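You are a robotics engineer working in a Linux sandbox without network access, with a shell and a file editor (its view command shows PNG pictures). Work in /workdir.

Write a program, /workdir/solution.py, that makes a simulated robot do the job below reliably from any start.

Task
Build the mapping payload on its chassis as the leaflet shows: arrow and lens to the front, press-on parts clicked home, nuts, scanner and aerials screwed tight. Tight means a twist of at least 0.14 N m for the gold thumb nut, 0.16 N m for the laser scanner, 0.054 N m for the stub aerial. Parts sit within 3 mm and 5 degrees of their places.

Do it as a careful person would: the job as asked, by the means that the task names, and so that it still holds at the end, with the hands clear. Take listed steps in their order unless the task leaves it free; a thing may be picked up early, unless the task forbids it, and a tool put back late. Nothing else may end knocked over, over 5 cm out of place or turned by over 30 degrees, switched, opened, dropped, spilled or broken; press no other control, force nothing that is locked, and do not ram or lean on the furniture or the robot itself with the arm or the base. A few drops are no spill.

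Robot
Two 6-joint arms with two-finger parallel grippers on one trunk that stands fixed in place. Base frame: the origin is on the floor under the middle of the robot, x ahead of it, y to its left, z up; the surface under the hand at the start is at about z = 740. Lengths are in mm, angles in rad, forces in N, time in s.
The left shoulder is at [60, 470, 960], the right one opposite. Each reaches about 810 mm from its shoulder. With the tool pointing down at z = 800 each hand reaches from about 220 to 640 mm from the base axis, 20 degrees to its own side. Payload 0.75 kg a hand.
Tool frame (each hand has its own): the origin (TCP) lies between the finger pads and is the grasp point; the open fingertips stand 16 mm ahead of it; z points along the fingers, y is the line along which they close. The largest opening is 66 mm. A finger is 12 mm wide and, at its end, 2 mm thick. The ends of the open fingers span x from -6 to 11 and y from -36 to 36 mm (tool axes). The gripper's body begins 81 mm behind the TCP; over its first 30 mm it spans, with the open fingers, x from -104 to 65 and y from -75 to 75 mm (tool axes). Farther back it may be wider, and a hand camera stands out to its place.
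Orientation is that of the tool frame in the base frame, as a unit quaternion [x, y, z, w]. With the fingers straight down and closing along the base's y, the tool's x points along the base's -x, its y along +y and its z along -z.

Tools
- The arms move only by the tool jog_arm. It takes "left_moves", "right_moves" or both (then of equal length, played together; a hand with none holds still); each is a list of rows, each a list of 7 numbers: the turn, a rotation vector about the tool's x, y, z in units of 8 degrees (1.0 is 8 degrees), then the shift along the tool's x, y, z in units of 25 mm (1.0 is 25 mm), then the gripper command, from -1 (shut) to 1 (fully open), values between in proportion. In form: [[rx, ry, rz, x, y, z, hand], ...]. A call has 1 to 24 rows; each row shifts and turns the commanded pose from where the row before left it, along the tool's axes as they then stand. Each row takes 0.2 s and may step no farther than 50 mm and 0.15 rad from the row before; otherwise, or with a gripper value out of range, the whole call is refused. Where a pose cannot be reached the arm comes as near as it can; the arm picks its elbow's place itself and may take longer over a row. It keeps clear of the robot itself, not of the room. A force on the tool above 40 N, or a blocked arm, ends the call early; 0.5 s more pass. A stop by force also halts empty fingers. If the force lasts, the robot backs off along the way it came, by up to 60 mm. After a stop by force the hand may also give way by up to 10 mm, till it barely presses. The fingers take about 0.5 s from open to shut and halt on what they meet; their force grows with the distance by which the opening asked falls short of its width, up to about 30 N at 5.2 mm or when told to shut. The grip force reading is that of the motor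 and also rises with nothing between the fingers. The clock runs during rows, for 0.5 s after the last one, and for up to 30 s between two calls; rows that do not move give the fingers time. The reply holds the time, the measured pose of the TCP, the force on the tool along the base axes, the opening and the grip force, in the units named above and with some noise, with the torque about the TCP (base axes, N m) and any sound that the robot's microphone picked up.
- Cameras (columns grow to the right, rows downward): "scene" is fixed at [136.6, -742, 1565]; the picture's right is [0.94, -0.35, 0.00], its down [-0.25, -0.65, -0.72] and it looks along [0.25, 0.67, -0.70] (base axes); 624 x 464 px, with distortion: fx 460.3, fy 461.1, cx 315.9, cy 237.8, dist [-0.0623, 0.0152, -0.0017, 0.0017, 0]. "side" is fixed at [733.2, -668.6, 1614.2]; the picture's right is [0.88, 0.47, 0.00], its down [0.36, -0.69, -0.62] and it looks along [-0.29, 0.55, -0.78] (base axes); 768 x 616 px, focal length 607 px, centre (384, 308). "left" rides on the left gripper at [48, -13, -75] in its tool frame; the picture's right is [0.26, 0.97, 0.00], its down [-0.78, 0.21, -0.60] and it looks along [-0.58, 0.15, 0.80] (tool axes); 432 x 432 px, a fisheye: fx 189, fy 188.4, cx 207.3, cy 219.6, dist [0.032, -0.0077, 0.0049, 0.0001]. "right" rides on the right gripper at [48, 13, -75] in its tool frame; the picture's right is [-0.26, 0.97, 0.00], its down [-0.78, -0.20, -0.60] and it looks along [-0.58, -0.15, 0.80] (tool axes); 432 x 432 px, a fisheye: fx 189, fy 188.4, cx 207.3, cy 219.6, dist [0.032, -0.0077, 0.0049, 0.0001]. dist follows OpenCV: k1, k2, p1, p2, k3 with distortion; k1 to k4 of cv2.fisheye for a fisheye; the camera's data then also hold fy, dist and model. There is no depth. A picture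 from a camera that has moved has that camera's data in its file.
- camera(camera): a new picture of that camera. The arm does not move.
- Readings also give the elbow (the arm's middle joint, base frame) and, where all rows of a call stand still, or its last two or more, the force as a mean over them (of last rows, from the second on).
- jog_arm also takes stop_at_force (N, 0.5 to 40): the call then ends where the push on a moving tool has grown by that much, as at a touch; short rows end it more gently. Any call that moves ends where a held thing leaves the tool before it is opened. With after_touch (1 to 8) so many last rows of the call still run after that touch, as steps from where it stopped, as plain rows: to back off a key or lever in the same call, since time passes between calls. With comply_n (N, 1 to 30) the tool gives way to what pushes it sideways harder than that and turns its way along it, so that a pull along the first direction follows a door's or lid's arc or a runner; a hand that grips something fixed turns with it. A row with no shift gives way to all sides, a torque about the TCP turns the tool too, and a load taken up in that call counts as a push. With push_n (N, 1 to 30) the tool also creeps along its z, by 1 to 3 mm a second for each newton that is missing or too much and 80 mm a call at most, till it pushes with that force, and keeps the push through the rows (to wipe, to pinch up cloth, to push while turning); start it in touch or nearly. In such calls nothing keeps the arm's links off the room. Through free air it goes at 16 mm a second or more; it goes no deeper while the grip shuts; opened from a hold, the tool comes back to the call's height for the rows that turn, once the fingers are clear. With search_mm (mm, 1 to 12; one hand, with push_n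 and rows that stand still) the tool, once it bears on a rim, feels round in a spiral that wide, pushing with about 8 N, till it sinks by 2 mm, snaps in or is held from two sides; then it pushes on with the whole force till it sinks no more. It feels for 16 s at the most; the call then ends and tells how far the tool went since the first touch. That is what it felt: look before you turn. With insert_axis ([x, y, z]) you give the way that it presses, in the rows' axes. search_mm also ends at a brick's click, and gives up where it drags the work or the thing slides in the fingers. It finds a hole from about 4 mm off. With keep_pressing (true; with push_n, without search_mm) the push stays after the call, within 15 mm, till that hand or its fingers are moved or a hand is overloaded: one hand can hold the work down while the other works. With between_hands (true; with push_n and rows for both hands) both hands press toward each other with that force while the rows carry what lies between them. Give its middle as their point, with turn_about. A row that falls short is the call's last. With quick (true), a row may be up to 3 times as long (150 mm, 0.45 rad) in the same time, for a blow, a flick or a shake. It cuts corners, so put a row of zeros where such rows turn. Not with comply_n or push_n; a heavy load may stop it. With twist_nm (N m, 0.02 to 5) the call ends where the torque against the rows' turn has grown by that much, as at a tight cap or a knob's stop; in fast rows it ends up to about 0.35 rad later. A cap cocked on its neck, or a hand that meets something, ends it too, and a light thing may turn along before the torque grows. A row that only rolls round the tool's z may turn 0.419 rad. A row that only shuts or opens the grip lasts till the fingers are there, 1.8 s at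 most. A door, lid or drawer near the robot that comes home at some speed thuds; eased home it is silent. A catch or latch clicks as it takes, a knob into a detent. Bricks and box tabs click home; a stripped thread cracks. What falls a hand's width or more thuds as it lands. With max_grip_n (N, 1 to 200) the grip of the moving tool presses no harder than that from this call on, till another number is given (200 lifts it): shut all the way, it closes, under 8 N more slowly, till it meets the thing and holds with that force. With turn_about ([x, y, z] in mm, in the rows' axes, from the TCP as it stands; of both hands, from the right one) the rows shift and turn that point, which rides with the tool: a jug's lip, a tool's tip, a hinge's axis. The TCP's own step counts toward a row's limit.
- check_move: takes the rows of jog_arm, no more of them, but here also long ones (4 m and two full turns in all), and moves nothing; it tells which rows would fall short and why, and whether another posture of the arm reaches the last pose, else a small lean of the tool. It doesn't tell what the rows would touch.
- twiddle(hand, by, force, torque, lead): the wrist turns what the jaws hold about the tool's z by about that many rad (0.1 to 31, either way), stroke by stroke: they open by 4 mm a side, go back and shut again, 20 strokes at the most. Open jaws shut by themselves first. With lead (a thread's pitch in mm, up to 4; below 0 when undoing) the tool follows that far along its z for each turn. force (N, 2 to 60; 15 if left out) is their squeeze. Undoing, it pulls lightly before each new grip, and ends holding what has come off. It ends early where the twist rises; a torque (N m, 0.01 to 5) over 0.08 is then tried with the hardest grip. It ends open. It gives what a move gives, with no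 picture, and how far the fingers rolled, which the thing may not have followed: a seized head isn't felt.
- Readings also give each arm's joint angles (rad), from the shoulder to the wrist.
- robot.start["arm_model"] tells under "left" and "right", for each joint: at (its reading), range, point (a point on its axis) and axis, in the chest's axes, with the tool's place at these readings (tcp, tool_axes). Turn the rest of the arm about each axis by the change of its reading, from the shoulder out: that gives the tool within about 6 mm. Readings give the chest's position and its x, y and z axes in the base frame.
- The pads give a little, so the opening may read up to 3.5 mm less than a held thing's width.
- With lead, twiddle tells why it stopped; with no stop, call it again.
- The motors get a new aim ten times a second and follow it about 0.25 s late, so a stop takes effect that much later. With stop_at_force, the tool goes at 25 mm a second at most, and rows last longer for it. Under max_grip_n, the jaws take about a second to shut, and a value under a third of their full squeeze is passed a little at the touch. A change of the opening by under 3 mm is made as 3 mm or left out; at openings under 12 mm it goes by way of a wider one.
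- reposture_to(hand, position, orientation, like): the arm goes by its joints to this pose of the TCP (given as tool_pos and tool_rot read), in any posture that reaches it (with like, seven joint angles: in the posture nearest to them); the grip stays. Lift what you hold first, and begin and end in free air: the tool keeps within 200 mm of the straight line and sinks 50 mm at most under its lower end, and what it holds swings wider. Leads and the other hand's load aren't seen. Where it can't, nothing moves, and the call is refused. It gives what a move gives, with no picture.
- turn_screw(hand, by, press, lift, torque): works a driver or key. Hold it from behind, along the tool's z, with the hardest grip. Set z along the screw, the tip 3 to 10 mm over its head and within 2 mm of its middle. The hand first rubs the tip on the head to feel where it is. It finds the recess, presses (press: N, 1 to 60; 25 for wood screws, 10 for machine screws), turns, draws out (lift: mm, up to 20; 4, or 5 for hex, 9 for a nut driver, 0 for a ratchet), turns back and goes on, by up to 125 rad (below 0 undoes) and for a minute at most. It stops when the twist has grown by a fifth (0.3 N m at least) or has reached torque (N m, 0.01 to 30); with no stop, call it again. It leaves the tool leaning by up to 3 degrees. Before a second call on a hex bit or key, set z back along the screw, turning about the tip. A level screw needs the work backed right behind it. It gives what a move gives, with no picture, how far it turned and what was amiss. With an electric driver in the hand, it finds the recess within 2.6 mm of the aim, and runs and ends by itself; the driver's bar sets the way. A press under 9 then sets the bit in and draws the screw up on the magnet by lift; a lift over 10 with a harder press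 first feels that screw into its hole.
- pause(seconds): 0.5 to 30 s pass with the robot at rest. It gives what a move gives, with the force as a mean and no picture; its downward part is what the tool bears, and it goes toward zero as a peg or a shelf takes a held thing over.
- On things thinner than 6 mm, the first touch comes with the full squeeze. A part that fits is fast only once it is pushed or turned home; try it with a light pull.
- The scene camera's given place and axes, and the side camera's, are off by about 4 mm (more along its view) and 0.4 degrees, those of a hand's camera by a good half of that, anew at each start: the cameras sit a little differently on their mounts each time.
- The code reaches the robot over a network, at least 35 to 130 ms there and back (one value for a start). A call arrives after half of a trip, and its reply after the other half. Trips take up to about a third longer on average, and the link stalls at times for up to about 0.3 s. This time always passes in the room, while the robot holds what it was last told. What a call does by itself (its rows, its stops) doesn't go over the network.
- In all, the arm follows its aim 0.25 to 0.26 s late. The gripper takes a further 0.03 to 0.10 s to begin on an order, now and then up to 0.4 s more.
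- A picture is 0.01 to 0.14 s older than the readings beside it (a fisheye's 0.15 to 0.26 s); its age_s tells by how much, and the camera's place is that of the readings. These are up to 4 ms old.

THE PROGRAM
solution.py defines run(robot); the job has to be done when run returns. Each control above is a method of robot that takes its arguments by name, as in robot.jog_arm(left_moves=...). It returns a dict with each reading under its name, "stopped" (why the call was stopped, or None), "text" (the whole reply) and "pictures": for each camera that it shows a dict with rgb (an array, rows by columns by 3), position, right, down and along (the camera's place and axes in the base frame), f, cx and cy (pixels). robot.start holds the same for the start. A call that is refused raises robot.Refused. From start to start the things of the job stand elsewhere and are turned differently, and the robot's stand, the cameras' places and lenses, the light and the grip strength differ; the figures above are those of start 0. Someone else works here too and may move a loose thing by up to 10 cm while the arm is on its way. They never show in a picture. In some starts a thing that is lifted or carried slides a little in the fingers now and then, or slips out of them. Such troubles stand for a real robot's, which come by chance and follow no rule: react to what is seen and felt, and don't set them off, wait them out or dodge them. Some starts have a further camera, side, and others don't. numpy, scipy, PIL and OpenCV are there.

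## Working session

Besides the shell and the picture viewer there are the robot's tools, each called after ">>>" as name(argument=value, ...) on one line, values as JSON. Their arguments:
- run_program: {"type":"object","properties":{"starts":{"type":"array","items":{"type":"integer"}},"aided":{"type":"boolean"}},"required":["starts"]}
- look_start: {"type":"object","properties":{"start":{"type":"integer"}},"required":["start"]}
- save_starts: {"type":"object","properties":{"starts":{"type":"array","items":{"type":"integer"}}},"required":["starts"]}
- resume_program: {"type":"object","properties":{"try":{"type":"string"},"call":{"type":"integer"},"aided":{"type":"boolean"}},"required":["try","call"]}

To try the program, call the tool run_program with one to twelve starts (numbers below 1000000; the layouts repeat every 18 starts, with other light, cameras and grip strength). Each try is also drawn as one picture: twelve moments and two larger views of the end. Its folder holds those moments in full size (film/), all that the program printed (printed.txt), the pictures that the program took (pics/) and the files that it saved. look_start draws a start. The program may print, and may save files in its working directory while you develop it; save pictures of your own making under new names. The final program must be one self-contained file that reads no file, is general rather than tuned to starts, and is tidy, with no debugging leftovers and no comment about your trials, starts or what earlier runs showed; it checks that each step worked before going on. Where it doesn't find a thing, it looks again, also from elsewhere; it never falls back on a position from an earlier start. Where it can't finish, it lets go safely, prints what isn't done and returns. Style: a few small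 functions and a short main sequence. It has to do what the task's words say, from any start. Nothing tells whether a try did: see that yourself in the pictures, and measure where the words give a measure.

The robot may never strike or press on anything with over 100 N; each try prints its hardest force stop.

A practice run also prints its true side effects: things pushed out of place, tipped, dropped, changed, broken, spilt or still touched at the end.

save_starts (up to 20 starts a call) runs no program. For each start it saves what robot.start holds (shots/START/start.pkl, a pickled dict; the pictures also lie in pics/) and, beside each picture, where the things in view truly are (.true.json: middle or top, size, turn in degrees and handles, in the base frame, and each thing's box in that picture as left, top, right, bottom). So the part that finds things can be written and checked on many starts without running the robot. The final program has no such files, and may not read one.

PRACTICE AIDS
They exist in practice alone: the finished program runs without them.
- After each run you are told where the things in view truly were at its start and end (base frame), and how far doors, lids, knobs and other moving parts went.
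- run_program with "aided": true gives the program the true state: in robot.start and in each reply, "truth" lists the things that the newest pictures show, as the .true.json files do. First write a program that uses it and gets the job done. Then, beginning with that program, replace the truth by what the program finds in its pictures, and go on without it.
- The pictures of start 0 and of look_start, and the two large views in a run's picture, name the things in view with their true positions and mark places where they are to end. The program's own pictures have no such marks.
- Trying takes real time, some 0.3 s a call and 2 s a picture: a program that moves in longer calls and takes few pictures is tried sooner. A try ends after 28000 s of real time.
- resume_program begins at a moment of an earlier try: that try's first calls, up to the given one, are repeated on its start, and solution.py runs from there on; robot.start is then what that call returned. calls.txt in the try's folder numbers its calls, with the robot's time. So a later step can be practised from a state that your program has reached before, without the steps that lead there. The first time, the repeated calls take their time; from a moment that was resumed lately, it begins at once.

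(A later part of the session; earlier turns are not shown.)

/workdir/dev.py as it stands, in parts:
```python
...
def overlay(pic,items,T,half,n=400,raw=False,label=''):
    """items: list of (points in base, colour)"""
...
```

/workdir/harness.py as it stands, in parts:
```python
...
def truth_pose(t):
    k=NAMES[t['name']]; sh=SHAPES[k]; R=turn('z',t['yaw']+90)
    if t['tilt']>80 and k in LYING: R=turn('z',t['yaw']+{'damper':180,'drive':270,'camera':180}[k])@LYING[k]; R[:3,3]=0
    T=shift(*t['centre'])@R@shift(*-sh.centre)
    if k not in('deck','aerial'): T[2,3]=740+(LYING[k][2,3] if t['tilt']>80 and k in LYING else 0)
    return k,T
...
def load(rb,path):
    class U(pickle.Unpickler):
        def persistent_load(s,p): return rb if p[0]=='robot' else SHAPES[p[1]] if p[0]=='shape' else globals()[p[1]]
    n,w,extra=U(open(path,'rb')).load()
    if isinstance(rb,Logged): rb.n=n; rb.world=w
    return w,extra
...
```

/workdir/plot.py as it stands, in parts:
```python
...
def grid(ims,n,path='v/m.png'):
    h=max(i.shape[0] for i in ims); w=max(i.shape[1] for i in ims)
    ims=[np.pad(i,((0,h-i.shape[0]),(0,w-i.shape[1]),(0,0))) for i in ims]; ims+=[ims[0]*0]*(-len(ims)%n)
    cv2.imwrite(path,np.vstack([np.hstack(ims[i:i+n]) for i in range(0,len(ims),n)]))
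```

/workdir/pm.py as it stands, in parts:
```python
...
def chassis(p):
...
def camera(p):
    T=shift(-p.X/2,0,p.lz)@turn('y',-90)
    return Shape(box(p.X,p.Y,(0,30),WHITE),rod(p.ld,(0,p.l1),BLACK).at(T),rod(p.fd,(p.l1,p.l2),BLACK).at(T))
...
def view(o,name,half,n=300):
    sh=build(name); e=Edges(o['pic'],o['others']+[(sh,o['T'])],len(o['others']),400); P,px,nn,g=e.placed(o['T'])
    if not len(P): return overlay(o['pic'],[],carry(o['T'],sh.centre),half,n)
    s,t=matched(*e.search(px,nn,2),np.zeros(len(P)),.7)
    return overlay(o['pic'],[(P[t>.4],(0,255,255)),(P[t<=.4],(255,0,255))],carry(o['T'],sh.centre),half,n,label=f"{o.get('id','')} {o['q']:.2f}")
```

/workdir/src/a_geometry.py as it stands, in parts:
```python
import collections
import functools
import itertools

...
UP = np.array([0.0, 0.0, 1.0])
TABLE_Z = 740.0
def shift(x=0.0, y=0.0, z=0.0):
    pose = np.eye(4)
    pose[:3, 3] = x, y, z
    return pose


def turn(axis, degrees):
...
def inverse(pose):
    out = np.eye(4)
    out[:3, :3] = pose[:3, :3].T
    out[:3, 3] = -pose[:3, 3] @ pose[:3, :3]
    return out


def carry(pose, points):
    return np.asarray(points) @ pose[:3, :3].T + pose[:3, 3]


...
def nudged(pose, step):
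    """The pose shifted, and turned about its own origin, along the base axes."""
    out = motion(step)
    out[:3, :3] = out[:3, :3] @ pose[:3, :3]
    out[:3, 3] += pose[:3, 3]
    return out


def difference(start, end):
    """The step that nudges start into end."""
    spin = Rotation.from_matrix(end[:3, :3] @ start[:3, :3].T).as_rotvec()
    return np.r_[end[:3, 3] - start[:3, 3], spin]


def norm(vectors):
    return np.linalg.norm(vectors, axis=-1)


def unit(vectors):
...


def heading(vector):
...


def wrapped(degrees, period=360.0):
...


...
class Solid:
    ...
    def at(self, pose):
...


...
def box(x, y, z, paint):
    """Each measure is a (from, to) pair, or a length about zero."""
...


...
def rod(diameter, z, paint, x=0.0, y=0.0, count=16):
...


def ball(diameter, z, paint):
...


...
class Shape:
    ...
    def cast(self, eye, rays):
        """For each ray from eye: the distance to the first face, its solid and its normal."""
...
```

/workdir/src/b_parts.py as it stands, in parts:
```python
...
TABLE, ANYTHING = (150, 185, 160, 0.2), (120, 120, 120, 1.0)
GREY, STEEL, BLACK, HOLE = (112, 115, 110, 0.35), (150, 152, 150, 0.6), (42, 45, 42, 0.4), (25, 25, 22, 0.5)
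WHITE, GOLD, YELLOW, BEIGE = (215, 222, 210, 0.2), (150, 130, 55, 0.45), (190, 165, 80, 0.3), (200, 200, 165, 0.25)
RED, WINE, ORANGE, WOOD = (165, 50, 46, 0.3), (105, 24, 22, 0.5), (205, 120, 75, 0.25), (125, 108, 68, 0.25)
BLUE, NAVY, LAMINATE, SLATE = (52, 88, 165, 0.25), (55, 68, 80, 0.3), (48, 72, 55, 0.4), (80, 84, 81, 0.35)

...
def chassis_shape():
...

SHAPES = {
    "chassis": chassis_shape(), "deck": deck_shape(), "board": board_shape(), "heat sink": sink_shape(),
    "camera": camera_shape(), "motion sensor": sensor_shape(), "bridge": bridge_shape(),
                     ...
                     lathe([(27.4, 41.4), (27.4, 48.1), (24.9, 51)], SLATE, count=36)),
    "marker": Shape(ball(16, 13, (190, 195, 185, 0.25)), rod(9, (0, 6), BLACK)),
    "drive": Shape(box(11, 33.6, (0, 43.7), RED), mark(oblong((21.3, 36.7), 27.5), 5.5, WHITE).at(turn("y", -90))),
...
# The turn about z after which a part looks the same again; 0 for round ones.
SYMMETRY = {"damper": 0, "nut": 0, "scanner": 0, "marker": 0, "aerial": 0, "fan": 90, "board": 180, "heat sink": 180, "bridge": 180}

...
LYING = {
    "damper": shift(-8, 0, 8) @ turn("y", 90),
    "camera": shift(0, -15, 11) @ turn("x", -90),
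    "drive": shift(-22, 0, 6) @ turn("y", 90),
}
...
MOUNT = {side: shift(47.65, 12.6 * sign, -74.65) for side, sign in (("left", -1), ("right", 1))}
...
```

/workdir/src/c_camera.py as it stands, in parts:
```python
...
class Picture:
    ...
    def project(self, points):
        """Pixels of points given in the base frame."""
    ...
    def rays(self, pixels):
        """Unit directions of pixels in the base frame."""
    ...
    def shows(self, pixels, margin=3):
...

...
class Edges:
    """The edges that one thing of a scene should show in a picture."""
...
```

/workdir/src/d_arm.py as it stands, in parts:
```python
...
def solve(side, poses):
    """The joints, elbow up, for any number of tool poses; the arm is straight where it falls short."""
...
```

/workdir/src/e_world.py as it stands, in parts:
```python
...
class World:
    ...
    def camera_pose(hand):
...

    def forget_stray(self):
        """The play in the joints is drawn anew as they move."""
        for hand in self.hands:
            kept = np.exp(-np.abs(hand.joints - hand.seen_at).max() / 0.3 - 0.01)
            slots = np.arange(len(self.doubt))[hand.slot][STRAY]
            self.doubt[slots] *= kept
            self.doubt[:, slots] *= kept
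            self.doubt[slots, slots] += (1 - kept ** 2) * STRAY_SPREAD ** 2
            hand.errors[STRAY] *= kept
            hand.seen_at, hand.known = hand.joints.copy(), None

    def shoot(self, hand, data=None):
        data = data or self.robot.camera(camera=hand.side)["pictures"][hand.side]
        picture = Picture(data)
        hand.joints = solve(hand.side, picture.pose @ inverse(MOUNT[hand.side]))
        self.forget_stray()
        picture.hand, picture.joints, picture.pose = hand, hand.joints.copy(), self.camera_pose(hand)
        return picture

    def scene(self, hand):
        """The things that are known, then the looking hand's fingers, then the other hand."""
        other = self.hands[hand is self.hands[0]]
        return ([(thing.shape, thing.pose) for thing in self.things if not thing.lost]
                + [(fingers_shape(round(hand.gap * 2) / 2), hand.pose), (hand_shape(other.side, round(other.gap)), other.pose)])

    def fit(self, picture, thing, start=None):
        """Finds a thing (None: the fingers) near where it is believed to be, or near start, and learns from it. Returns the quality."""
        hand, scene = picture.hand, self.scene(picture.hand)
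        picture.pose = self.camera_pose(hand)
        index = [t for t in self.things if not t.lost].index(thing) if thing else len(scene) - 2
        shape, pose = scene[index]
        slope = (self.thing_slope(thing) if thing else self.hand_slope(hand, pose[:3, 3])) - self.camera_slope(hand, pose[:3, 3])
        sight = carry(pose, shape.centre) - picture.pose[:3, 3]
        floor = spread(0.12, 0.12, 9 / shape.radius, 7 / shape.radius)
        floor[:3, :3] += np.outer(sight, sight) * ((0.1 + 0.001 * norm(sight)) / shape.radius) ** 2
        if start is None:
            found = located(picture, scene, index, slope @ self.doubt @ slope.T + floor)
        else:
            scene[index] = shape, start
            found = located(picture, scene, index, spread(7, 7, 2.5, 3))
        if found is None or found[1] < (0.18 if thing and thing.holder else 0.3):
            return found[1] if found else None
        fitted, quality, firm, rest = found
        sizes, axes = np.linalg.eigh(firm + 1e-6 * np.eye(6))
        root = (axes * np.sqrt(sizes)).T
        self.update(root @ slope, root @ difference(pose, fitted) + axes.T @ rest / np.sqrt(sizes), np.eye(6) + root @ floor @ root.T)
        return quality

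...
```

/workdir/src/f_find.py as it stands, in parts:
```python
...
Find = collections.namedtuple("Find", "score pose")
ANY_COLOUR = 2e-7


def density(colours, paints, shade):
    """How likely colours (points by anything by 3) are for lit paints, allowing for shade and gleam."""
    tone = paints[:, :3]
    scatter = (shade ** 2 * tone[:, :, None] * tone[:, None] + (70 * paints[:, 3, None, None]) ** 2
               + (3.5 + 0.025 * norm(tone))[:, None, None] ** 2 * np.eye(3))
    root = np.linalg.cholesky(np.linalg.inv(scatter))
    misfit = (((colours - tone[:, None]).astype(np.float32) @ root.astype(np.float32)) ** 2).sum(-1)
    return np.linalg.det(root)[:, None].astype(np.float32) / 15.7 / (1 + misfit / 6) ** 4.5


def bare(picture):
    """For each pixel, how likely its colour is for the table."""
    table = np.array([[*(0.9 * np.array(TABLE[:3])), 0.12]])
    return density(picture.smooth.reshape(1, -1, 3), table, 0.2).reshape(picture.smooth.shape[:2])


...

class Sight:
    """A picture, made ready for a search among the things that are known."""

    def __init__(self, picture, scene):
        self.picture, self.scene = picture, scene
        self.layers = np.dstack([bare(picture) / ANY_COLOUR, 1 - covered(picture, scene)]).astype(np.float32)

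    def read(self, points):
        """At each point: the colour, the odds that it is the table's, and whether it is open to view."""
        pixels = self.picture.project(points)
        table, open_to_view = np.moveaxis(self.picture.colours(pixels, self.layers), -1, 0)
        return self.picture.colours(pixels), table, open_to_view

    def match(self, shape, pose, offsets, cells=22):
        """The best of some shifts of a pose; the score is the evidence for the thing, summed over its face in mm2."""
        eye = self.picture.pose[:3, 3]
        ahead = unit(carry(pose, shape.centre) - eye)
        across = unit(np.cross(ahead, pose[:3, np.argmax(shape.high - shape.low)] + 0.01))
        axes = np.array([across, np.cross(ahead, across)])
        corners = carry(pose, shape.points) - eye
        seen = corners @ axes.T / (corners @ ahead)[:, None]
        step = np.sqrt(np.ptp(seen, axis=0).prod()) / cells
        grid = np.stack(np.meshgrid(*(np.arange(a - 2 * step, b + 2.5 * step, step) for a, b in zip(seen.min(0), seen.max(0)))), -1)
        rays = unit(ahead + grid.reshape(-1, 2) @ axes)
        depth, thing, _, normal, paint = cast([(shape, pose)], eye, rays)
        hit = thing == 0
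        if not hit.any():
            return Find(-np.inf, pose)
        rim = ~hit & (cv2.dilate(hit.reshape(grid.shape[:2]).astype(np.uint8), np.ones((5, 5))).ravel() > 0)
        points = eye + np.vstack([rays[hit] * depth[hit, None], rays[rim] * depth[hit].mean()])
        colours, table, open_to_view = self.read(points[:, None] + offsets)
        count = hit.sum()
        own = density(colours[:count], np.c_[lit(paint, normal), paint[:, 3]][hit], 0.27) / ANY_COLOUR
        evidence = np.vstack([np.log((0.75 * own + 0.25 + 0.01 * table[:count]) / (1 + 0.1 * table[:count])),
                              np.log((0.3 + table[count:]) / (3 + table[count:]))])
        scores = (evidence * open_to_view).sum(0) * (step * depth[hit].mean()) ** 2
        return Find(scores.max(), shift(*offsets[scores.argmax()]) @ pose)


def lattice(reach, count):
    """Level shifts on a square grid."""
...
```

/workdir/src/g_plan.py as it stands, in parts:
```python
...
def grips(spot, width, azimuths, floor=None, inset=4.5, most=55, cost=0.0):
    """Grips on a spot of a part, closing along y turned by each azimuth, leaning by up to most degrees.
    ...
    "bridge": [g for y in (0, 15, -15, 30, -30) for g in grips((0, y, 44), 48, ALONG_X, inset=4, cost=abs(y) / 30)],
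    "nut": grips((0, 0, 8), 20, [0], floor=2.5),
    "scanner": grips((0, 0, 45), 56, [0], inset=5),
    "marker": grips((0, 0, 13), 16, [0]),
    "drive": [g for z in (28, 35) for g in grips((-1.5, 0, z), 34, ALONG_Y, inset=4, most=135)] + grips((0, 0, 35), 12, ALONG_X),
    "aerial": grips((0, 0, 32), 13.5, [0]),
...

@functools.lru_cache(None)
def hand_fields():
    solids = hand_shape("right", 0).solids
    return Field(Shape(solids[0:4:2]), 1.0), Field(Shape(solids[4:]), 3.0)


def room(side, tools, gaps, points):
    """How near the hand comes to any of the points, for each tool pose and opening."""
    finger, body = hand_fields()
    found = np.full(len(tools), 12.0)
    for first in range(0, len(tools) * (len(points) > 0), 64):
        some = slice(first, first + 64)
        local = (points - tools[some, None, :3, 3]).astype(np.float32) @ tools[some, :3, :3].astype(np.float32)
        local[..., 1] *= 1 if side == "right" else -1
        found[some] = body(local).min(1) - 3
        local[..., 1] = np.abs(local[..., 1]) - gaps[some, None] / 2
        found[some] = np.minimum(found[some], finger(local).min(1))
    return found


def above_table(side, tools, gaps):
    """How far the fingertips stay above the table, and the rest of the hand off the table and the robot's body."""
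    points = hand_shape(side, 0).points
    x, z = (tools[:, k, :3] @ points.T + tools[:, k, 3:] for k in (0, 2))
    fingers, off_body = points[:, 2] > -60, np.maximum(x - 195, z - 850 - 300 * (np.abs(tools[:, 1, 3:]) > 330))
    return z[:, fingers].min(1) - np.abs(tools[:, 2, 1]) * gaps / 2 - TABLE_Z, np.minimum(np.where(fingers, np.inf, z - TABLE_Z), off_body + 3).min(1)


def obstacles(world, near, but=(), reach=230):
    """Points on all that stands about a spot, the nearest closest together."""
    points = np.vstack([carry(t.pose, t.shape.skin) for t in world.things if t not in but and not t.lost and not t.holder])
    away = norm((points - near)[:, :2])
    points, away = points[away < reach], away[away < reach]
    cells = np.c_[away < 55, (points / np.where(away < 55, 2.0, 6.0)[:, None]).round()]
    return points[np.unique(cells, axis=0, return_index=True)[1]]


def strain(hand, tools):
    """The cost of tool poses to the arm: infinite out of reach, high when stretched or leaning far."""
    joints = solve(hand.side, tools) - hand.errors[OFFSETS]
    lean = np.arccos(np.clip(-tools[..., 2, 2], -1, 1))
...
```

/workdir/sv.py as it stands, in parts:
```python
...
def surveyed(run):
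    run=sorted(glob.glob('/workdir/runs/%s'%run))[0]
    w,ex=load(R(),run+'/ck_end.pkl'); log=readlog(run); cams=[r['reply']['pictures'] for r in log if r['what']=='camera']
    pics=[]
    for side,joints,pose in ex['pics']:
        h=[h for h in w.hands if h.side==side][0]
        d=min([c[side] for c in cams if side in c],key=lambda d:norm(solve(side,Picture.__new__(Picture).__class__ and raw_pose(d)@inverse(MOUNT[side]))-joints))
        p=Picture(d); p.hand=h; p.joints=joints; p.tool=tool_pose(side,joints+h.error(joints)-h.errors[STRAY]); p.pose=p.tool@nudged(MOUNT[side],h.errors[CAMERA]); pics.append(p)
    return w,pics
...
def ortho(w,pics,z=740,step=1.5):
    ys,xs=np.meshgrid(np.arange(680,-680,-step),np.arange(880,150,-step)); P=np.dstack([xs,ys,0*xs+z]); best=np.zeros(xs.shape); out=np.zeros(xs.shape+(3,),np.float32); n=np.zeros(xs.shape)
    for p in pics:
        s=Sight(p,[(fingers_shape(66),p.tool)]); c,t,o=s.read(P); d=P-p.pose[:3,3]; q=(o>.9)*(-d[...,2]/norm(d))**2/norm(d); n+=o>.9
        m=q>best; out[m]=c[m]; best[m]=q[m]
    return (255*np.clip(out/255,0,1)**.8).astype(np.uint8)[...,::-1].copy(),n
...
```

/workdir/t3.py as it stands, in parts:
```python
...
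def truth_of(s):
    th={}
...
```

View /workdir/v/m.png

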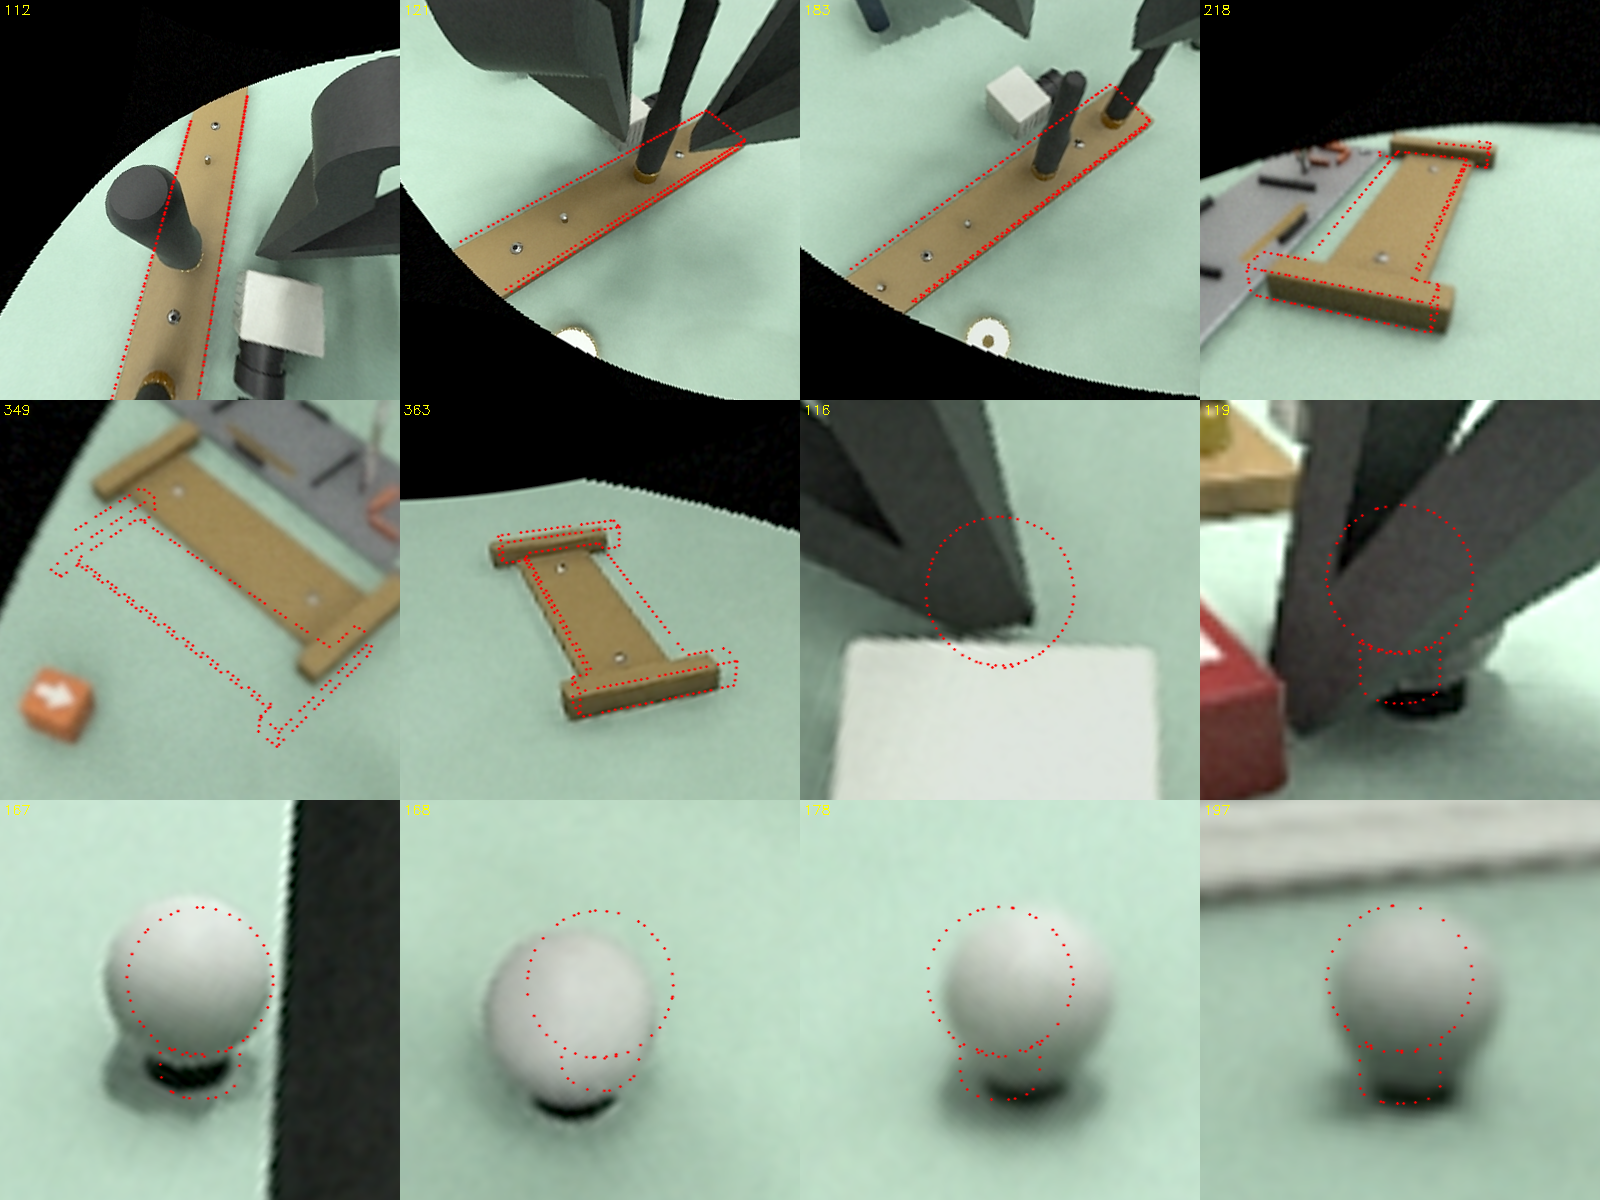

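```bash
cd /workdir && cat > t8.py <<'EOF'
from sv import *
w,pics=surveyed('026_start6'); st=pickle.load(open('shots/6/start.pkl','rb'))
lean=float(sys.argv[1]); L=float(sys.argv[2]); x0=float(sys.argv[3])
sh=Shape(box((0,4),420,(0,L),WHITE).at(turn('y',lean)),box((0,150),420,(0,4),WHITE)); T=shift(x0,26,740)
ims=[]
for p in [pics[2],pics[9],Picture(st['pictures']['scene']),Picture(st['pictures']['side'])]:
    e=Edges(p,[(sh,T)],0,300); ims.append(overlay(p,[(carry(T,e.points),(0,0,255))],carry(T,sh.centre),330,600))
grid(ims,2)
EOF
python3 t8.py 25 297 680
```

```text
(no output)
```

View /workdir/v/m.png

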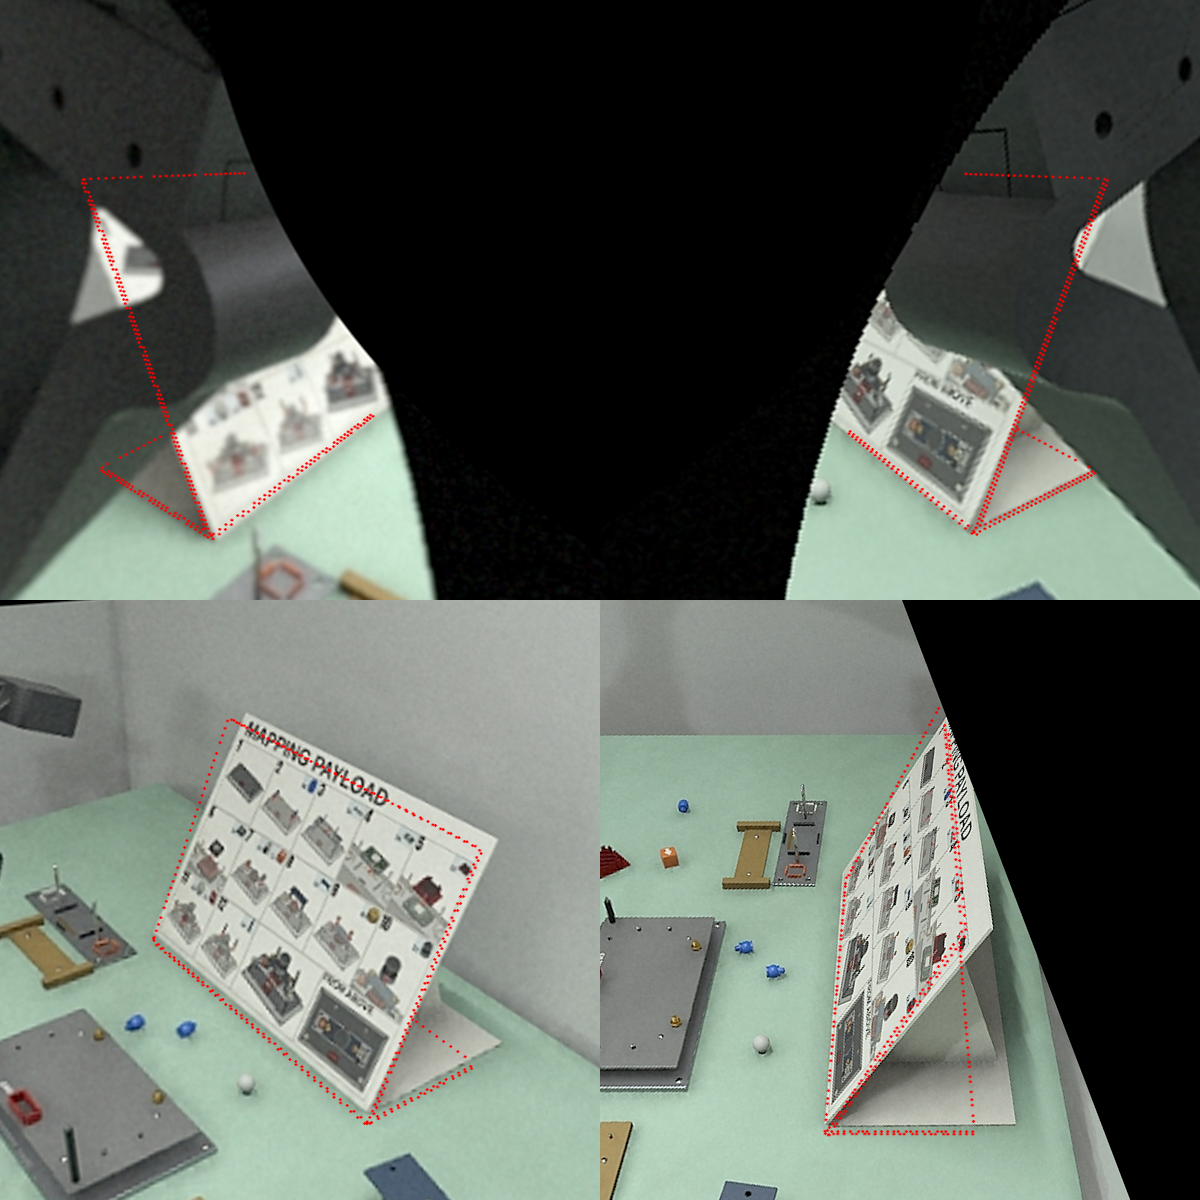

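```bash
cd /workdir && python3 - <<'EOF'
p='src/b_parts.py'; s=open(p).read()
s=s.replace('''    "marker": Shape(ball(16, 13, (190, 195, 185, 0.25)), rod(9, (0, 6), BLACK)),''','''    "marker": Shape(ball(18, 12, PEARL), rod(9, (0, 4.5), BLACK)),''')
s=s.replace('''BLUE, NAVY,''','''PEARL, PRINT = (188, 192, 182, 0.25), (205, 208, 196, 0.7)
BLUE, NAVY,''')
s=s.replace('''    "chassis": chassis_shape(), "deck"''','''    "leaflet": leaflet_shape(), "rack": Shape(box(32, 195, (0, 8), WOOD)),
    "cradle": Shape(box(42, 130, (0, 4), WOOD), [box(66, (y - 5, y + 5), (0, 12), WOOD) for y in (70, -70)]),
    "chassis": chassis_shape(), "deck"''')
s=s.replace('''SHAPES = {''','''def leaflet_shape():
    lean = turn("y", 29)
    shape = Shape(box((0, 3), 420, (2, 312), PRINT).at(lean), box((0, 190), 420, (0, 2), PRINT))
    shape.skin = np.vstack([shape.skin, carry(lean, list(itertools.product([0], range(-210, 211, 14), range(0, 312, 14))))])
    return shape


SHAPES = {''')
s=s.replace('''"heat sink": 180, "bridge": 180}''','''"heat sink": 180, "bridge": 180,
            "rack": 180, "cradle": 180}''')
open(p,'w').write(s)
p='src/g_plan.py'; s=open(p).read()
s=s.replace('''grips((0, 0, 13), 16, [0]),
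    "drive"''','''grips((0, 0, 12), 18, [0]),
    "drive"''').replace('''grips((0, 0, 8), 20, [0], floor=2.5)''','''grips((0, 0, 9), 20, [0], floor=4.5)''')
open(p,'w').write(s)
p='src/e_world.py'; s=open(p).read()
s=s.replace('''    def shoot(self, hand, data=None):
        data = data or self.robot.camera(camera=hand.side)["pictures"][hand.side]
        picture = Picture(data)
        hand.joints = solve(hand.side, picture.pose @ inverse(MOUNT[hand.side]))
        self.forget_stray()
        picture.hand, picture.joints, picture.pose = hand, hand.joints.copy(), self.camera_pose(hand)
        return picture
''','''    def shoot(self, hand):
        picture = Picture(self.robot.camera(camera=hand.side)["pictures"][hand.side])
        hand.joints = solve(hand.side, picture.pose @ inverse(MOUNT[hand.side]))
        self.forget_stray()
        picture.hand, picture.pose = hand, self.camera_pose(hand)
        picture.moment = [(each.joints.copy(), each.gap) for each in self.hands]
        return picture

    @contextlib.contextmanager
    def recalled(self, picture):
        """For a while, the hands are thought to be where they were when a picture was taken."""
        def place(moment):
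            for hand, (joints, gap) in zip(self.hands, moment):
                hand.joints, hand.gap = joints, gap
            self.forget_stray()

        now = [(hand.joints, hand.gap) for hand in self.hands]
        place(picture.moment)
        picture.pose = self.camera_pose(picture.hand)
        yield
        place(now)

    @property
    def known(self):
        return [thing for thing in self.things if not thing.lost]
''')
s=s.replace("for thing in self.things if not thing.lost]\n                +","for thing in self.known]\n                +").replace("[t for t in self.things if not t.lost].index(thing)","self.known.index(thing)")
s=s.replace('''            kept = np.exp(-np.abs(hand.joints - hand.seen_at).max() / 0.3 - 0.01)''','''            kept = np.exp(-np.abs(hand.joints - hand.seen_at).max() / 0.3 - 0.01)''')
open(p,'w').write(s)
p='src/a_geometry.py'; s=open(p).read()
s=s.replace("import collections\n","import collections\nimport contextlib\n")
open(p,'w').write(s)

p='src/f_find.py'; s=open(p).read()
i=s.index('def bare('); j=s.index('    def match(')
s=s[:i]+'''class Sight:
    """A picture, with the odds for each pixel that it shows what is known to be there."""

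    def __init__(self, picture, scene):
        self.picture = picture
        self.pixels = np.stack(np.meshgrid(*(np.arange(1, size, 3) for size in picture.rgb.shape[1::-1])), -1)
        self.rays = picture.rays(self.pixels).reshape(-1, 3)
        _, thing, _, _, paint = cast(scene[-2:], picture.pose[:3, 3], self.rays)
        hidden = (thing >= 0) | (paint[:, 3] >= 1) | ~picture.shows(self.pixels, 6).ravel()
        table = density(picture.smooth.reshape(1, -1, 3), np.array([[*(0.9 * np.array(TABLE[:3])), 0.12]]), 0.2)
        self.layers = np.dstack([table.reshape(picture.rgb.shape[:2]), ~self.enlarged(hidden)]).astype(np.float32)
        self.explain(scene[:-2])

    def enlarged(self, mask):
        mask = mask.reshape(self.pixels.shape[:2]).astype(np.uint8)
        return cv2.dilate(cv2.resize(mask, self.picture.rgb.shape[1::-1], interpolation=cv2.INTER_NEAREST), np.ones((5, 5))) > 0

    def explain(self, scene):
        """Allows for the colours of further things."""
        _, thing, _, _, paint = cast(scene, self.picture.pose[:3, 3], self.rays)
        for each in np.unique(paint[thing >= 0], axis=0):
            mask = self.enlarged((thing >= 0) & (paint == each).all(1))
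            odds = density(self.picture.smooth[mask][None], each[None] * [0.9, 0.9, 0.9, 1], 0.3)[0]
            self.layers[mask, 0] = np.maximum(self.layers[mask, 0], 6 * odds + 10)

    def read(self, points):
        """At each point: the colour, the odds that it is explained, and whether it is open to view."""
        pixels = self.picture.project(points)
        explained, open_to_view = np.moveaxis(self.picture.colours(pixels, self.layers), -1, 0)
        return self.picture.colours(pixels), explained, open_to_view

    def worth(self, points):
        """How well points can be seen: the more the nearer and the steeper."""
        sight = self.picture.pose[:3, 3] - points
        return self.read(points)[2] * (300 * sight[..., 2] / (sight ** 2).sum(-1)) ** 2

'''+s[j:]
s=s.replace('''    """How likely colours (points by anything by 3) are for lit paints, allowing for shade and gleam."""''','''    """The odds of colours (points by anything by 3) for lit paints as against any colour, allowing for shade and gleam."""''')
s=s.replace("/ 15.7 / (1 + misfit / 6) ** 4.5","* 3e5 / (1 + misfit / 6) ** 4.5").replace("ANY_COLOUR = 2e-7\n","").replace(", 0.27) / ANY_COLOUR",", 0.27)")
s=s.replace('''        colours, table, open_to_view = self.read(points[:, None] + offsets)''','''        colours, explained, open_to_view = self.read(points[:, None] + offsets)''')
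s=s.replace('''        evidence = np.vstack([np.log((0.75 * own + 0.25 + 0.01 * table[:count]) / (1 + 0.1 * table[:count])),
                              np.log((0.3 + table[count:]) / (3 + table[count:]))])
        scores = (evidence * open_to_view).sum(0)''','''        votes = np.vstack([evidence(own, explained[:count]), np.log((1 + explained[count:]) / (6 + explained[count:]))])
        scores = (votes * open_to_view).sum(0)''')
s=s.replace('''class Sight:''','''def evidence(own, explained):
    """What a colour tells for a new thing, from its odds for that thing and for what is known."""
    return np.log((0.75 * own + 0.25 + 0.01 * explained) / (1 + 0.1 * explained))


class Sight:''')
s+='''

@functools.lru_cache(None)
def attitudes(kind):
    """The ways in which a kind can rest on a level spot, the usual one first."""
    shape = SHAPES[kind]
    hull = ConvexHull(shape.points)
    middle = np.average(shape.centres, 0, [ConvexHull(solid.points).volume for solid in shape.solids])
    heights = -(hull.equations[:, :3] @ middle + hull.equations[:, 3])
    usual = -LYING.get(kind, np.eye(4))[2, :3]
    found = []
    for down in [usual, -UP, *np.eye(3), *-np.eye(3)]:
        near = hull.equations[:, :3] @ down > 0.85
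        normal = hull.equations[near, :3][np.argmin(heights[near] - 0.3 * hull.equations[near, :3] @ down)] if near.any() else usual
        period = SYMMETRY.get(kind, 360)
        if all(abs(normal[2] + other[2, 2]) > 0.1 or (period and abs(normal[2]) < 0.95 and abs(wrapped(heading(normal) - heading(-other[2]), period)) > 20)
               for other in found):
            pose = np.eye(4)
            pose[:3, :3] = Rotation.align_vectors([-UP], [normal])[0].as_matrix()
            found.append(shift(*-carry(pose, shape.centre)[:2], -carry(pose, shape.points)[:, 2].min()) @ pose)
    return found


def from_above(scene, spots):
    """The top of a scene over some spots: its height and its paint."""
    eye = np.array([400, 0, 1e5])
    depth, thing, _, _, paint = cast(scene, eye, unit(np.c_[spots[:, :2], np.full(len(spots), TABLE_Z)] - eye))
    return np.where(thing >= 0, eye[2] - np.sqrt(np.where(thing >= 0, depth, 1e5) ** 2 - norm(spots[:, :2] - eye[:2]) ** 2), TABLE_Z), paint


def suspects(sights, ground, kind, attitude, count):
    """The spots of the ground, a grid of points, where the pictures show most of a kind's colours."""
    shape = SHAPES[kind]
    step = shape.radius / 12
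    tops, paints = from_above([(shape, shift(400, 0, TABLE_Z) @ attitude)], lattice(shape.radius, 25) + [400, 0, 0])
    own = tops > TABLE_Z
    paints, shares = np.unique(paints[own], axis=0, return_counts=True)
    points = ground + (np.median(tops[own]) - TABLE_Z) * UP
    total, weight = np.zeros(ground.shape[:2]), np.full(ground.shape[:2], 0.1)
    for sight in sights:
        colours, explained, _ = sight.read(points)
        odd, worth = explained < 300, sight.worth(points)
        odds = np.zeros(odd.shape)
        odds[odd] = shares @ density(np.tile(colours[odd], (len(paints), 1, 1)), paints, 0.27) / shares.sum()
        total += worth * evidence(odds, explained).clip(-1)
        weight += worth
    size = np.sqrt(own.sum()) * step / 4
    scores = cv2.GaussianBlur(total / weight, (0, 0), 0.3 * size)
    peaks = (scores == cv2.dilate(scores, np.ones((int(size) + 3,) * 2))) & (scores > -0.5)
    return ground[peaks][np.argsort(-scores[peaks])[:count]]


def best_sights(sights, point, radius):
    around = (point + lattice(0.6 * radius, 3))[None]
    return sorted(sights, key=lambda sight: -sight.worth(around).mean() ** 0.5 * sight.read(around)[2].mean() ** 3)[:3]


def posed(sights, kind, spot, ways):
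    """The pose near a spot of the ground that suits the pictures best."""
    shape = SHAPES[kind]
    sights = best_sights(sights, spot + 10 * UP, shape.radius)
    reach = 5 + 0.3 * shape.radius
    starts = [shift(*spot) @ turn("z", yaw) @ way for way in ways
              for yaw in range(0, (SYMMETRY.get(kind, 360) or 1) if abs(way[2, 2]) > 0.95 else 360, 15)]
    finds = sorted((sights[0].match(shape, start, lattice(reach, 7), 11) for start in starts), key=lambda find: -find.score)[:5]
    finds = [sights[0].match(shape, nudged(find.pose, [0, 0, 0, 0, 0, yaw]) if yaw else find.pose, lattice(reach / 4, 5))
             for find in finds for yaw in (0,)]
    finds = [Find(np.mean([find.score] + [sight.match(shape, find.pose, lattice(3, 3)).score for sight in sights[1:]]), find.pose) for find in finds]
    return max(finds, key=lambda find: find.score)


def ground_of(world):
    """A grid over the table and over what stands on it."""
    spots = np.stack(np.meshgrid(np.arange(190, 880, 4.0), np.arange(-640, 641, 4.0), indexing="ij"), -1)
    tops, _ = from_above([(thing.shape, thing.pose) for thing in world.known if not thing.holder], spots.reshape(-1, 2))
    return np.dstack([spots, cv2.medianBlur(tops.reshape(spots.shape[:2]).astype(np.float32), 3)])
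'''
open(p,'w').write(s)
EOF
sed -i 's/p.hand=h; p.joints=joints;/p.hand=h; p.moment=[(joints if x is h else x.joints.copy(),66) for x in w.hands];/; s/s=Sight(p,\[(fingers_shape(66),p.tool)\])/s=Sight(p,[(fingers_shape(66),p.tool)]*2)/' sv.py
cat > t9.py <<'EOF'
from sv import *
STOCK=[('leaflet',1),('rack',1),('cradle',1),('deck',1),('bridge',1),('scanner',1),('board',1),('heat sink',1),('fan',1),('drive',1),('aerial',2),('motion sensor',1),('damper',4),('camera',1),('nut',2),('marker',2)]
for k in SHAPES:
    if len(sys.argv)<2: print(k,[(-a[2,:3]).round(2).tolist() for a in attitudes(k)])
for run in sys.argv[1:]:
    w,pics=surveyed(run); t0=time.time(); sights=[]; truth=[truth_pose(t) for t in truth_of(int(run.split('start')[1]))]
    for p in pics:
        with w.recalled(p): sights.append(Sight(p,w.scene(p.hand)))
    ground=ground_of(w); print(run,'%.1f'%(time.time()-t0))
    for kind,n in STOCK:
        t0=time.time(); way=attitudes(kind)[0]
        finds=sorted([posed(sights,kind,s,[way]) for s in suspects(sights,ground,kind,way,n+2)],key=lambda f:-f.score); out=[]
        for i,f in enumerate(finds):
            c=[T for k,T in truth if k==kind]; sh=SHAPES[kind]
            if c:
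                T=min(c,key=lambda T:norm(carry(T,sh.centre)-carry(f.pose,sh.centre))); d=carry(f.pose,sh.centre)-carry(T,sh.centre)
                out.append('%.0f:%s %.0f'%(f.score,d.round(),wrapped(np.degrees(difference(T,f.pose)[5]),SYMMETRY.get(kind,360) or 360)))
            else: out.append('%.0f:%s %.0f'%(f.score,(f.pose[:3,3]-w.chassis.pose[:3,3]).round(),heading(f.pose[:3,0])))
            if i<n:
                for s in sights: s.explain([(sh,f.pose)])
        print(' ',kind,'%.1fs'%(time.time()-t0),' | '.join(out))
EOF
python3 t9.py; python3 t9.py 026_start6 026_start3
```

```text
leaflet [[-0.0, -0.0, -1.0], [0.99, -0.0, 0.13], [-0.0, 1.0, -0.0], [0.48, -0.0, 0.87], [-0.87, -0.0, 0.49], [-0.0, -1.0, -0.0]]
rack [[-0.0, -0.0, -1.0], [1.0, -0.0, -0.0], [-0.0, 1.0, -0.0], [0.0, -0.0, 1.0]]
cradle [[-0.0, -0.0, -1.0], [1.0, -0.0, -0.0], [-0.0, 1.0, -0.0], [0.0, -0.0, 1.0]]
chassis [[-0.0, -0.0, -1.0], [0.87, -0.0, 0.49], [0.05, 0.89, 0.45], [0.28, 0.12, 0.95], [-0.97, -0.0, 0.25], [0.14, -0.89, 0.44]]
deck [[-0.0, -0.0, -1.0], [0.91, -0.0, 0.41], [-0.0, 1.0, -0.0], [0.0, -0.0, 1.0], [-0.91, -0.0, 0.41], [-0.0, -1.0, -0.0]]
board [[-0.0, -0.0, -1.0], [1.0, -0.0, -0.0], [-0.0, 1.0, -0.0], [-0.41, -0.0, 0.91]]
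heat sink [[-0.0, -0.0, -1.0], [1.0, -0.0, -0.0], [-0.0, 0.88, 0.48], [0.0, -0.0, 1.0]]
camera [[-0.0, 1.0, -0.0], [-0.0, -0.0, -1.0], [1.0, -0.0, -0.0], [0.0, -0.0, 1.0], [-1.0, -0.0, -0.0], [-0.0, -1.0, -0.0]]
motion sensor [[-0.0, -0.0, -1.0], [1.0, -0.0, -0.0], [-0.0, 1.0, -0.0], [0.0, -0.0, 1.0], [-1.0, -0.0, -0.0], [-0.0, -1.0, -0.0]]
bridge [[-0.0, -0.0, -1.0], [0.93, -0.0, -0.37], [-0.0, 1.0, -0.07], [0.0, -0.0, 1.0]]
damper [[0.97, -0.15, 0.16], [0.0, -0.0, -1.0], [0.0, -0.0, 1.0]]
fan [[-0.0, -0.0, -1.0], [1.0, -0.0, -0.0], [0.0, -0.0, 1.0]]
nut [[-0.0, -0.0, -1.0], [0.99, -0.13, 0.0], [0.0, -0.0, 1.0]]
scanner [[-0.0, -0.0, -1.0], [1.0, 0.09, 0.02], [0.0, -0.0, 1.0]]
marker [[-0.0, -0.0, -1.0], [0.9, -0.14, -0.41], [-0.05, -0.34, 0.94]]
drive [[1.0, -0.0, -0.0], [-0.0, -0.0, -1.0], [-0.0, 1.0, -0.0], [0.0, -0.0, 1.0], [-1.0, -0.0, 0.0], [-0.0, -1.0, -0.0]]
aerial [[-0.0, -0.0, -1.0], [0.97, -0.26, 0.0], [0.0, -0.0, 1.0]]
026_start6 0.4
  leaflet 0.5s 85884:[211.  37.   0.] 0 | 0:[ 446. -676.    0.] -45 | 0:[467. 683.   0.] 45
  rack 0.3s 17671:[  16. -275.    0.] 0 | 10347:[ 92. 305.   0.] 0 | 10084:[ 92. 291.   0.] 0
  cradle 0.4s 16785:[ 95. 285.   0.] 0 | 16036:[ 95. 286.   0.] 0 | 0:[430. 673.   0.] 75
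  deck 0.6s 18027:[-6. -3. -0.] 1 | 1509:[ 154. -426.   -0.] 46 | -1481:[-351. -707.   -0.] 136
  bridge 0.5s 16856:[-7. -3.  0.] -6 | 0:[ 229. -335.    0.] -81 | -1456:[125. 243.   0.] -51
  scanner 0.2s 7471:[-4. -1.  0.] -32 | 5466:[406. 224.   0.] -32 | 1767:[385. 322.   0.] -32
  board 0.7s 6025:[-4. -4.  0.] -4 | 2465:[-96. 154.   0.] -19 | 603:[ 306. -296.    0.] 56
  heat sink 0.4s 3409:[-5. -4.  0.] 3 | 0:[ 558. -923.    0.] 3 | -0:[558. 399.   0.] -57
  fan 0.4s 5538:[-6. -4.  0.] 6 | 2757:[ 508. -249.    0.] 6 | 531:[ 553. -258.    0.] 21
  drive 0.4s 453:[-4. -5. -0.] 7 | 0:[ 650. -227.   -0.] 157 | -1201:[270. 105.  -0.] -158
  aerial 0.3s 1281:[ -3. -61.  -8.] 0 | 1231:[-3. -6. -8.] 0 | 1034:[229. 181.  -8.] 0 | 439:[246. 305.  -8.] 0
  motion sensor 0.4s 112:[-6. -4.  0.] 5 | 0:[ 431. -924.    0.] -115 | -704:[  78. -588.    0.] 35
  damper 0.6s 466:[-4. -4. -1.] -5 | 368:[-9. -4. -1.] 176 | 319:[-6. -5. -1.] 3 | 319:[-9. -5. -1.] -3 | 0:[ 258. -692.   -1.] -18 | 0:[-128. -765.   -1.] 78
  camera 0.4s 2164:[-5. -4. -0.] 7 | 695:[196. 169.  -0.] -158 | 611:[198. 250.  -0.] 7
  nut 0.2s 411:[-5. -3.  0.] 102 | 62:[-6. -3.  0.] 31 | 0:[ 446. -427.    0.] 102 | 0:[-145. -390.    0.] 31
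  marker 0.2s 518:[152. -77.   0.] 0 | 442:[  25. -441.    0.] 0 | 69:[226. -42.   0.] 0 | 47:[224.   7.   0.] 0
026_start3 0.4
  leaflet 0.4s 11346:[204.  74.   0.] 0 | 0:[ 328. -699.    0.] -30 | 0:[373. 664.   0.] 60
  rack 0.3s 15029:[  17. -275.    0.] 0 | 10280:[ 89. 267.   0.] 0 | 0:[ 281. -684.    0.] 90
  cradle 0.3s 13827:[ 96. 287.   0.] 0 | 0:[347. 666.   0.] 60 | 0:[ 317. -677.    0.] 105
  deck 0.5s 8551:[-8.  6. -9.] -2 | 6754:[-517. -673.   -9.] -167 | 1762:[ 163. -308.   -9.] 13
  bridge 0.4s 14108:[-3.  1.  0.] -6 | 2342:[-451.  247.    0.] -21 | 276:[-451.  -21.    0.] -21
  scanner 0.2s 8729:[-1. -1.  0.] 2 | 3226:[-370.  446.    0.] 2 | 2283:[-370.  706.    0.] 2
  board 0.5s 7607:[-4.  1.  0.] -6 | 2608:[-308. -223.    0.] 9 | 1609:[-64. 229.   0.] 39
  heat sink 0.3s 4509:[-3. -1.  0.] -2 | -0:[ 466. -804.    0.] 88 | -1457:[ -31. -324.    0.] -17
  fan 0.3s 5335:[-3.  0.  0.] -1 | 2992:[-250. -471.    0.] 44 | 1652:[-252. -219.    0.] -31
  drive 0.3s 872:[-2.  1. -0.] 7 | -153:[-217. -315.   -0.] -83 | -968:[  18. -110.   -0.] -173
  aerial 0.3s 503:[-371.  301.   -8.] 0 | 370:[-372.  361.   -8.] 0 | 337:[-376.  558.   -8.] 0 | 307:[-378.  586.   -8.] 0
  motion sensor 0.3s 674:[-2.  0.  0.] 7 | -232:[-416. -741.    0.] -68 | -670:[-181. -543.    0.] 22
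  damper 0.6s 458:[-0. -0. -1.] -6 | 384:[-3.  1. -1.] 3 | 366:[-6.  2. -1.] 178 | 341:[-4. -1. -1.] -6 | 0:[-262. -611.   -1.] 114 | -142:[-209.   17.   -1.] 108
  camera 0.4s 725:[-219.  107.   -0.] 177 | 653:[-225.  251.   -0.] 27 | 412:[-234.   34.   -0.] -123
  nut 0.2s 503:[-1. -0.  0.] 28 | 129:[-0.  1.  0.] 1 | -181:[-304.  495.    0.] 28 | -196:[-304.  -21.    0.] 28
  marker 0.2s 441:[-152. -304.    0.] 0 | 249:[-368. -411.    0.] 0 | 237:[-367. -442.    0.] 0 | 228:[-368. -467.    0.] 0
```

```bash
cd /workdir && cat > t10.py <<'EOF'
from sv import *
stats={}
for s in range(9):
    w,pics=surveyed('026_start%d'%s); tr=truth_of(s); ae=[t for t in tr if 'aerial' in t['name']][0]['centre']; off=shift(*(w.chassis.pose[:2,3]-[ae[0]-17,ae[1]+301]))
    items=[(k,off@T) for k,T in map(truth_pose,tr) if k not in('deck',) or abs(T[2,3]-740)<2]+[('rack',w.chassis.pose@shift(17,-273)),('chassis',w.chassis.pose)]
    for p in pics:
        with w.recalled(p): hands=w.scene(p.hand)[-2:]
        sc=[(SHAPES[k],T) for k,T in items]+hands
        px=np.stack(np.meshgrid(np.arange(432),np.arange(432)),-1)[::2,::2]; rays=p.rays(px).reshape(-1,3)
        d,th,so,n,pa=cast(sc,p.pose[:3,3],rays); ok=p.shows(px,6).ravel()&(d<480)
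        lab=(th*1000+pa[:,0]+(n[:,2]>.7)*.5).reshape(216,216).astype(np.float32); inner=(cv2.erode(lab,np.ones((3,3)))==cv2.dilate(lab,np.ones((3,3)))).ravel()
        c=p.smooth[::2,::2].reshape(-1,3)
        for i,(k,T) in enumerate(items):
            m=ok&(th==i)&(inner|(k in('damper','nut','aerial','motion sensor')))
            for key in np.unique(np.c_[pa[m],n[m,2]>.7],axis=0):
                mm=m&(pa==key[:4]).all(1)&((n[:,2]>.7)==key[4]); stats.setdefault((k,)+tuple(key),[]).append(c[mm])
for k,v in sorted(stats.items()):
    v=np.vstack(v)
    if len(v)<150: continue
    o=v[np.argsort(v.sum(1))]; q=[np.median(o[int(a*len(o)):int(b*len(o))],0).round().astype(int).tolist() for a,b in((.05,.15),(.4,.6),(.85,.95))]
    print(k[0],[int(x) for x in k[1:4]],k[4],'top' if k[5] else 'side',len(v),q)
EOF
python3 t10.py
```

```text
aerial [42, 45, 42] 0.4 side 2477 [[27, 30, 25], [45, 49, 41], [90, 104, 89]]
aerial [150, 130, 55] 0.45 side 281 [[55, 42, 17], [80, 63, 29], [110, 93, 52]]
board [48, 72, 55] 0.4 top 262 [[34, 52, 39], [54, 77, 62], [95, 109, 98]]
board [215, 222, 210] 0.2 top 531 [[171, 175, 166], [212, 216, 208], [248, 257, 252]]
bridge [55, 68, 80] 0.3 side 177 [[18, 27, 29], [27, 37, 39], [47, 65, 72]]
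bridge [55, 68, 80] 0.3 top 9190 [[54, 68, 85], [60, 77, 93], [74, 90, 107]]
camera [215, 222, 210] 0.2 top 694 [[194, 209, 198], [216, 227, 215], [276, 280, 268]]
chassis [112, 115, 110] 0.35 top 95457 [[97, 99, 95], [116, 119, 115], [136, 138, 135]]
chassis [150, 152, 150] 0.6 top 11140 [[65, 68, 68], [102, 107, 106], [178, 185, 185]]
damper [52, 88, 165] 0.25 side 1727 [[41, 68, 110], [61, 97, 157], [105, 143, 183]]
damper [52, 88, 165] 0.25 top 1818 [[48, 82, 147], [68, 109, 185], [108, 150, 205]]
deck [150, 152, 150] 0.6 top 692 [[88, 93, 91], [114, 119, 118], [142, 146, 145]]
drive [165, 50, 46] 0.3 top 812 [[152, 44, 40], [175, 72, 68], [182, 115, 108]]
drive [215, 222, 210] 0.2 top 321 [[168, 172, 164], [194, 199, 190], [240, 238, 227]]
fan [42, 45, 42] 0.4 top 1423 [[22, 23, 22], [48, 50, 49], [88, 91, 91]]
heat sink [105, 24, 22] 0.5 top 2976 [[60, 6, 6], [82, 14, 13], [146, 36, 35]]
motion sensor [205, 120, 75] 0.25 side 799 [[95, 59, 33], [132, 91, 57], [196, 132, 83]]
motion sensor [205, 120, 75] 0.25 top 891 [[184, 114, 69], [200, 139, 96], [233, 180, 144]]
motion sensor [215, 222, 210] 0.2 top 222 [[218, 155, 120], [239, 203, 173], [269, 245, 222]]
nut [150, 130, 55] 0.45 side 632 [[91, 91, 42], [110, 115, 69], [134, 156, 117]]
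nut [150, 130, 55] 0.45 top 1753 [[114, 96, 40], [144, 128, 65], [210, 202, 127]]
rack [125, 108, 68] 0.25 top 12787 [[98, 82, 49], [135, 116, 69], [154, 132, 80]]
scanner [25, 25, 22] 0.5 side 266 [[23, 32, 26], [30, 39, 32], [38, 48, 41]]
scanner [80, 84, 81] 0.35 top 4323 [[78, 81, 80], [92, 97, 94], [142, 148, 142]]
```

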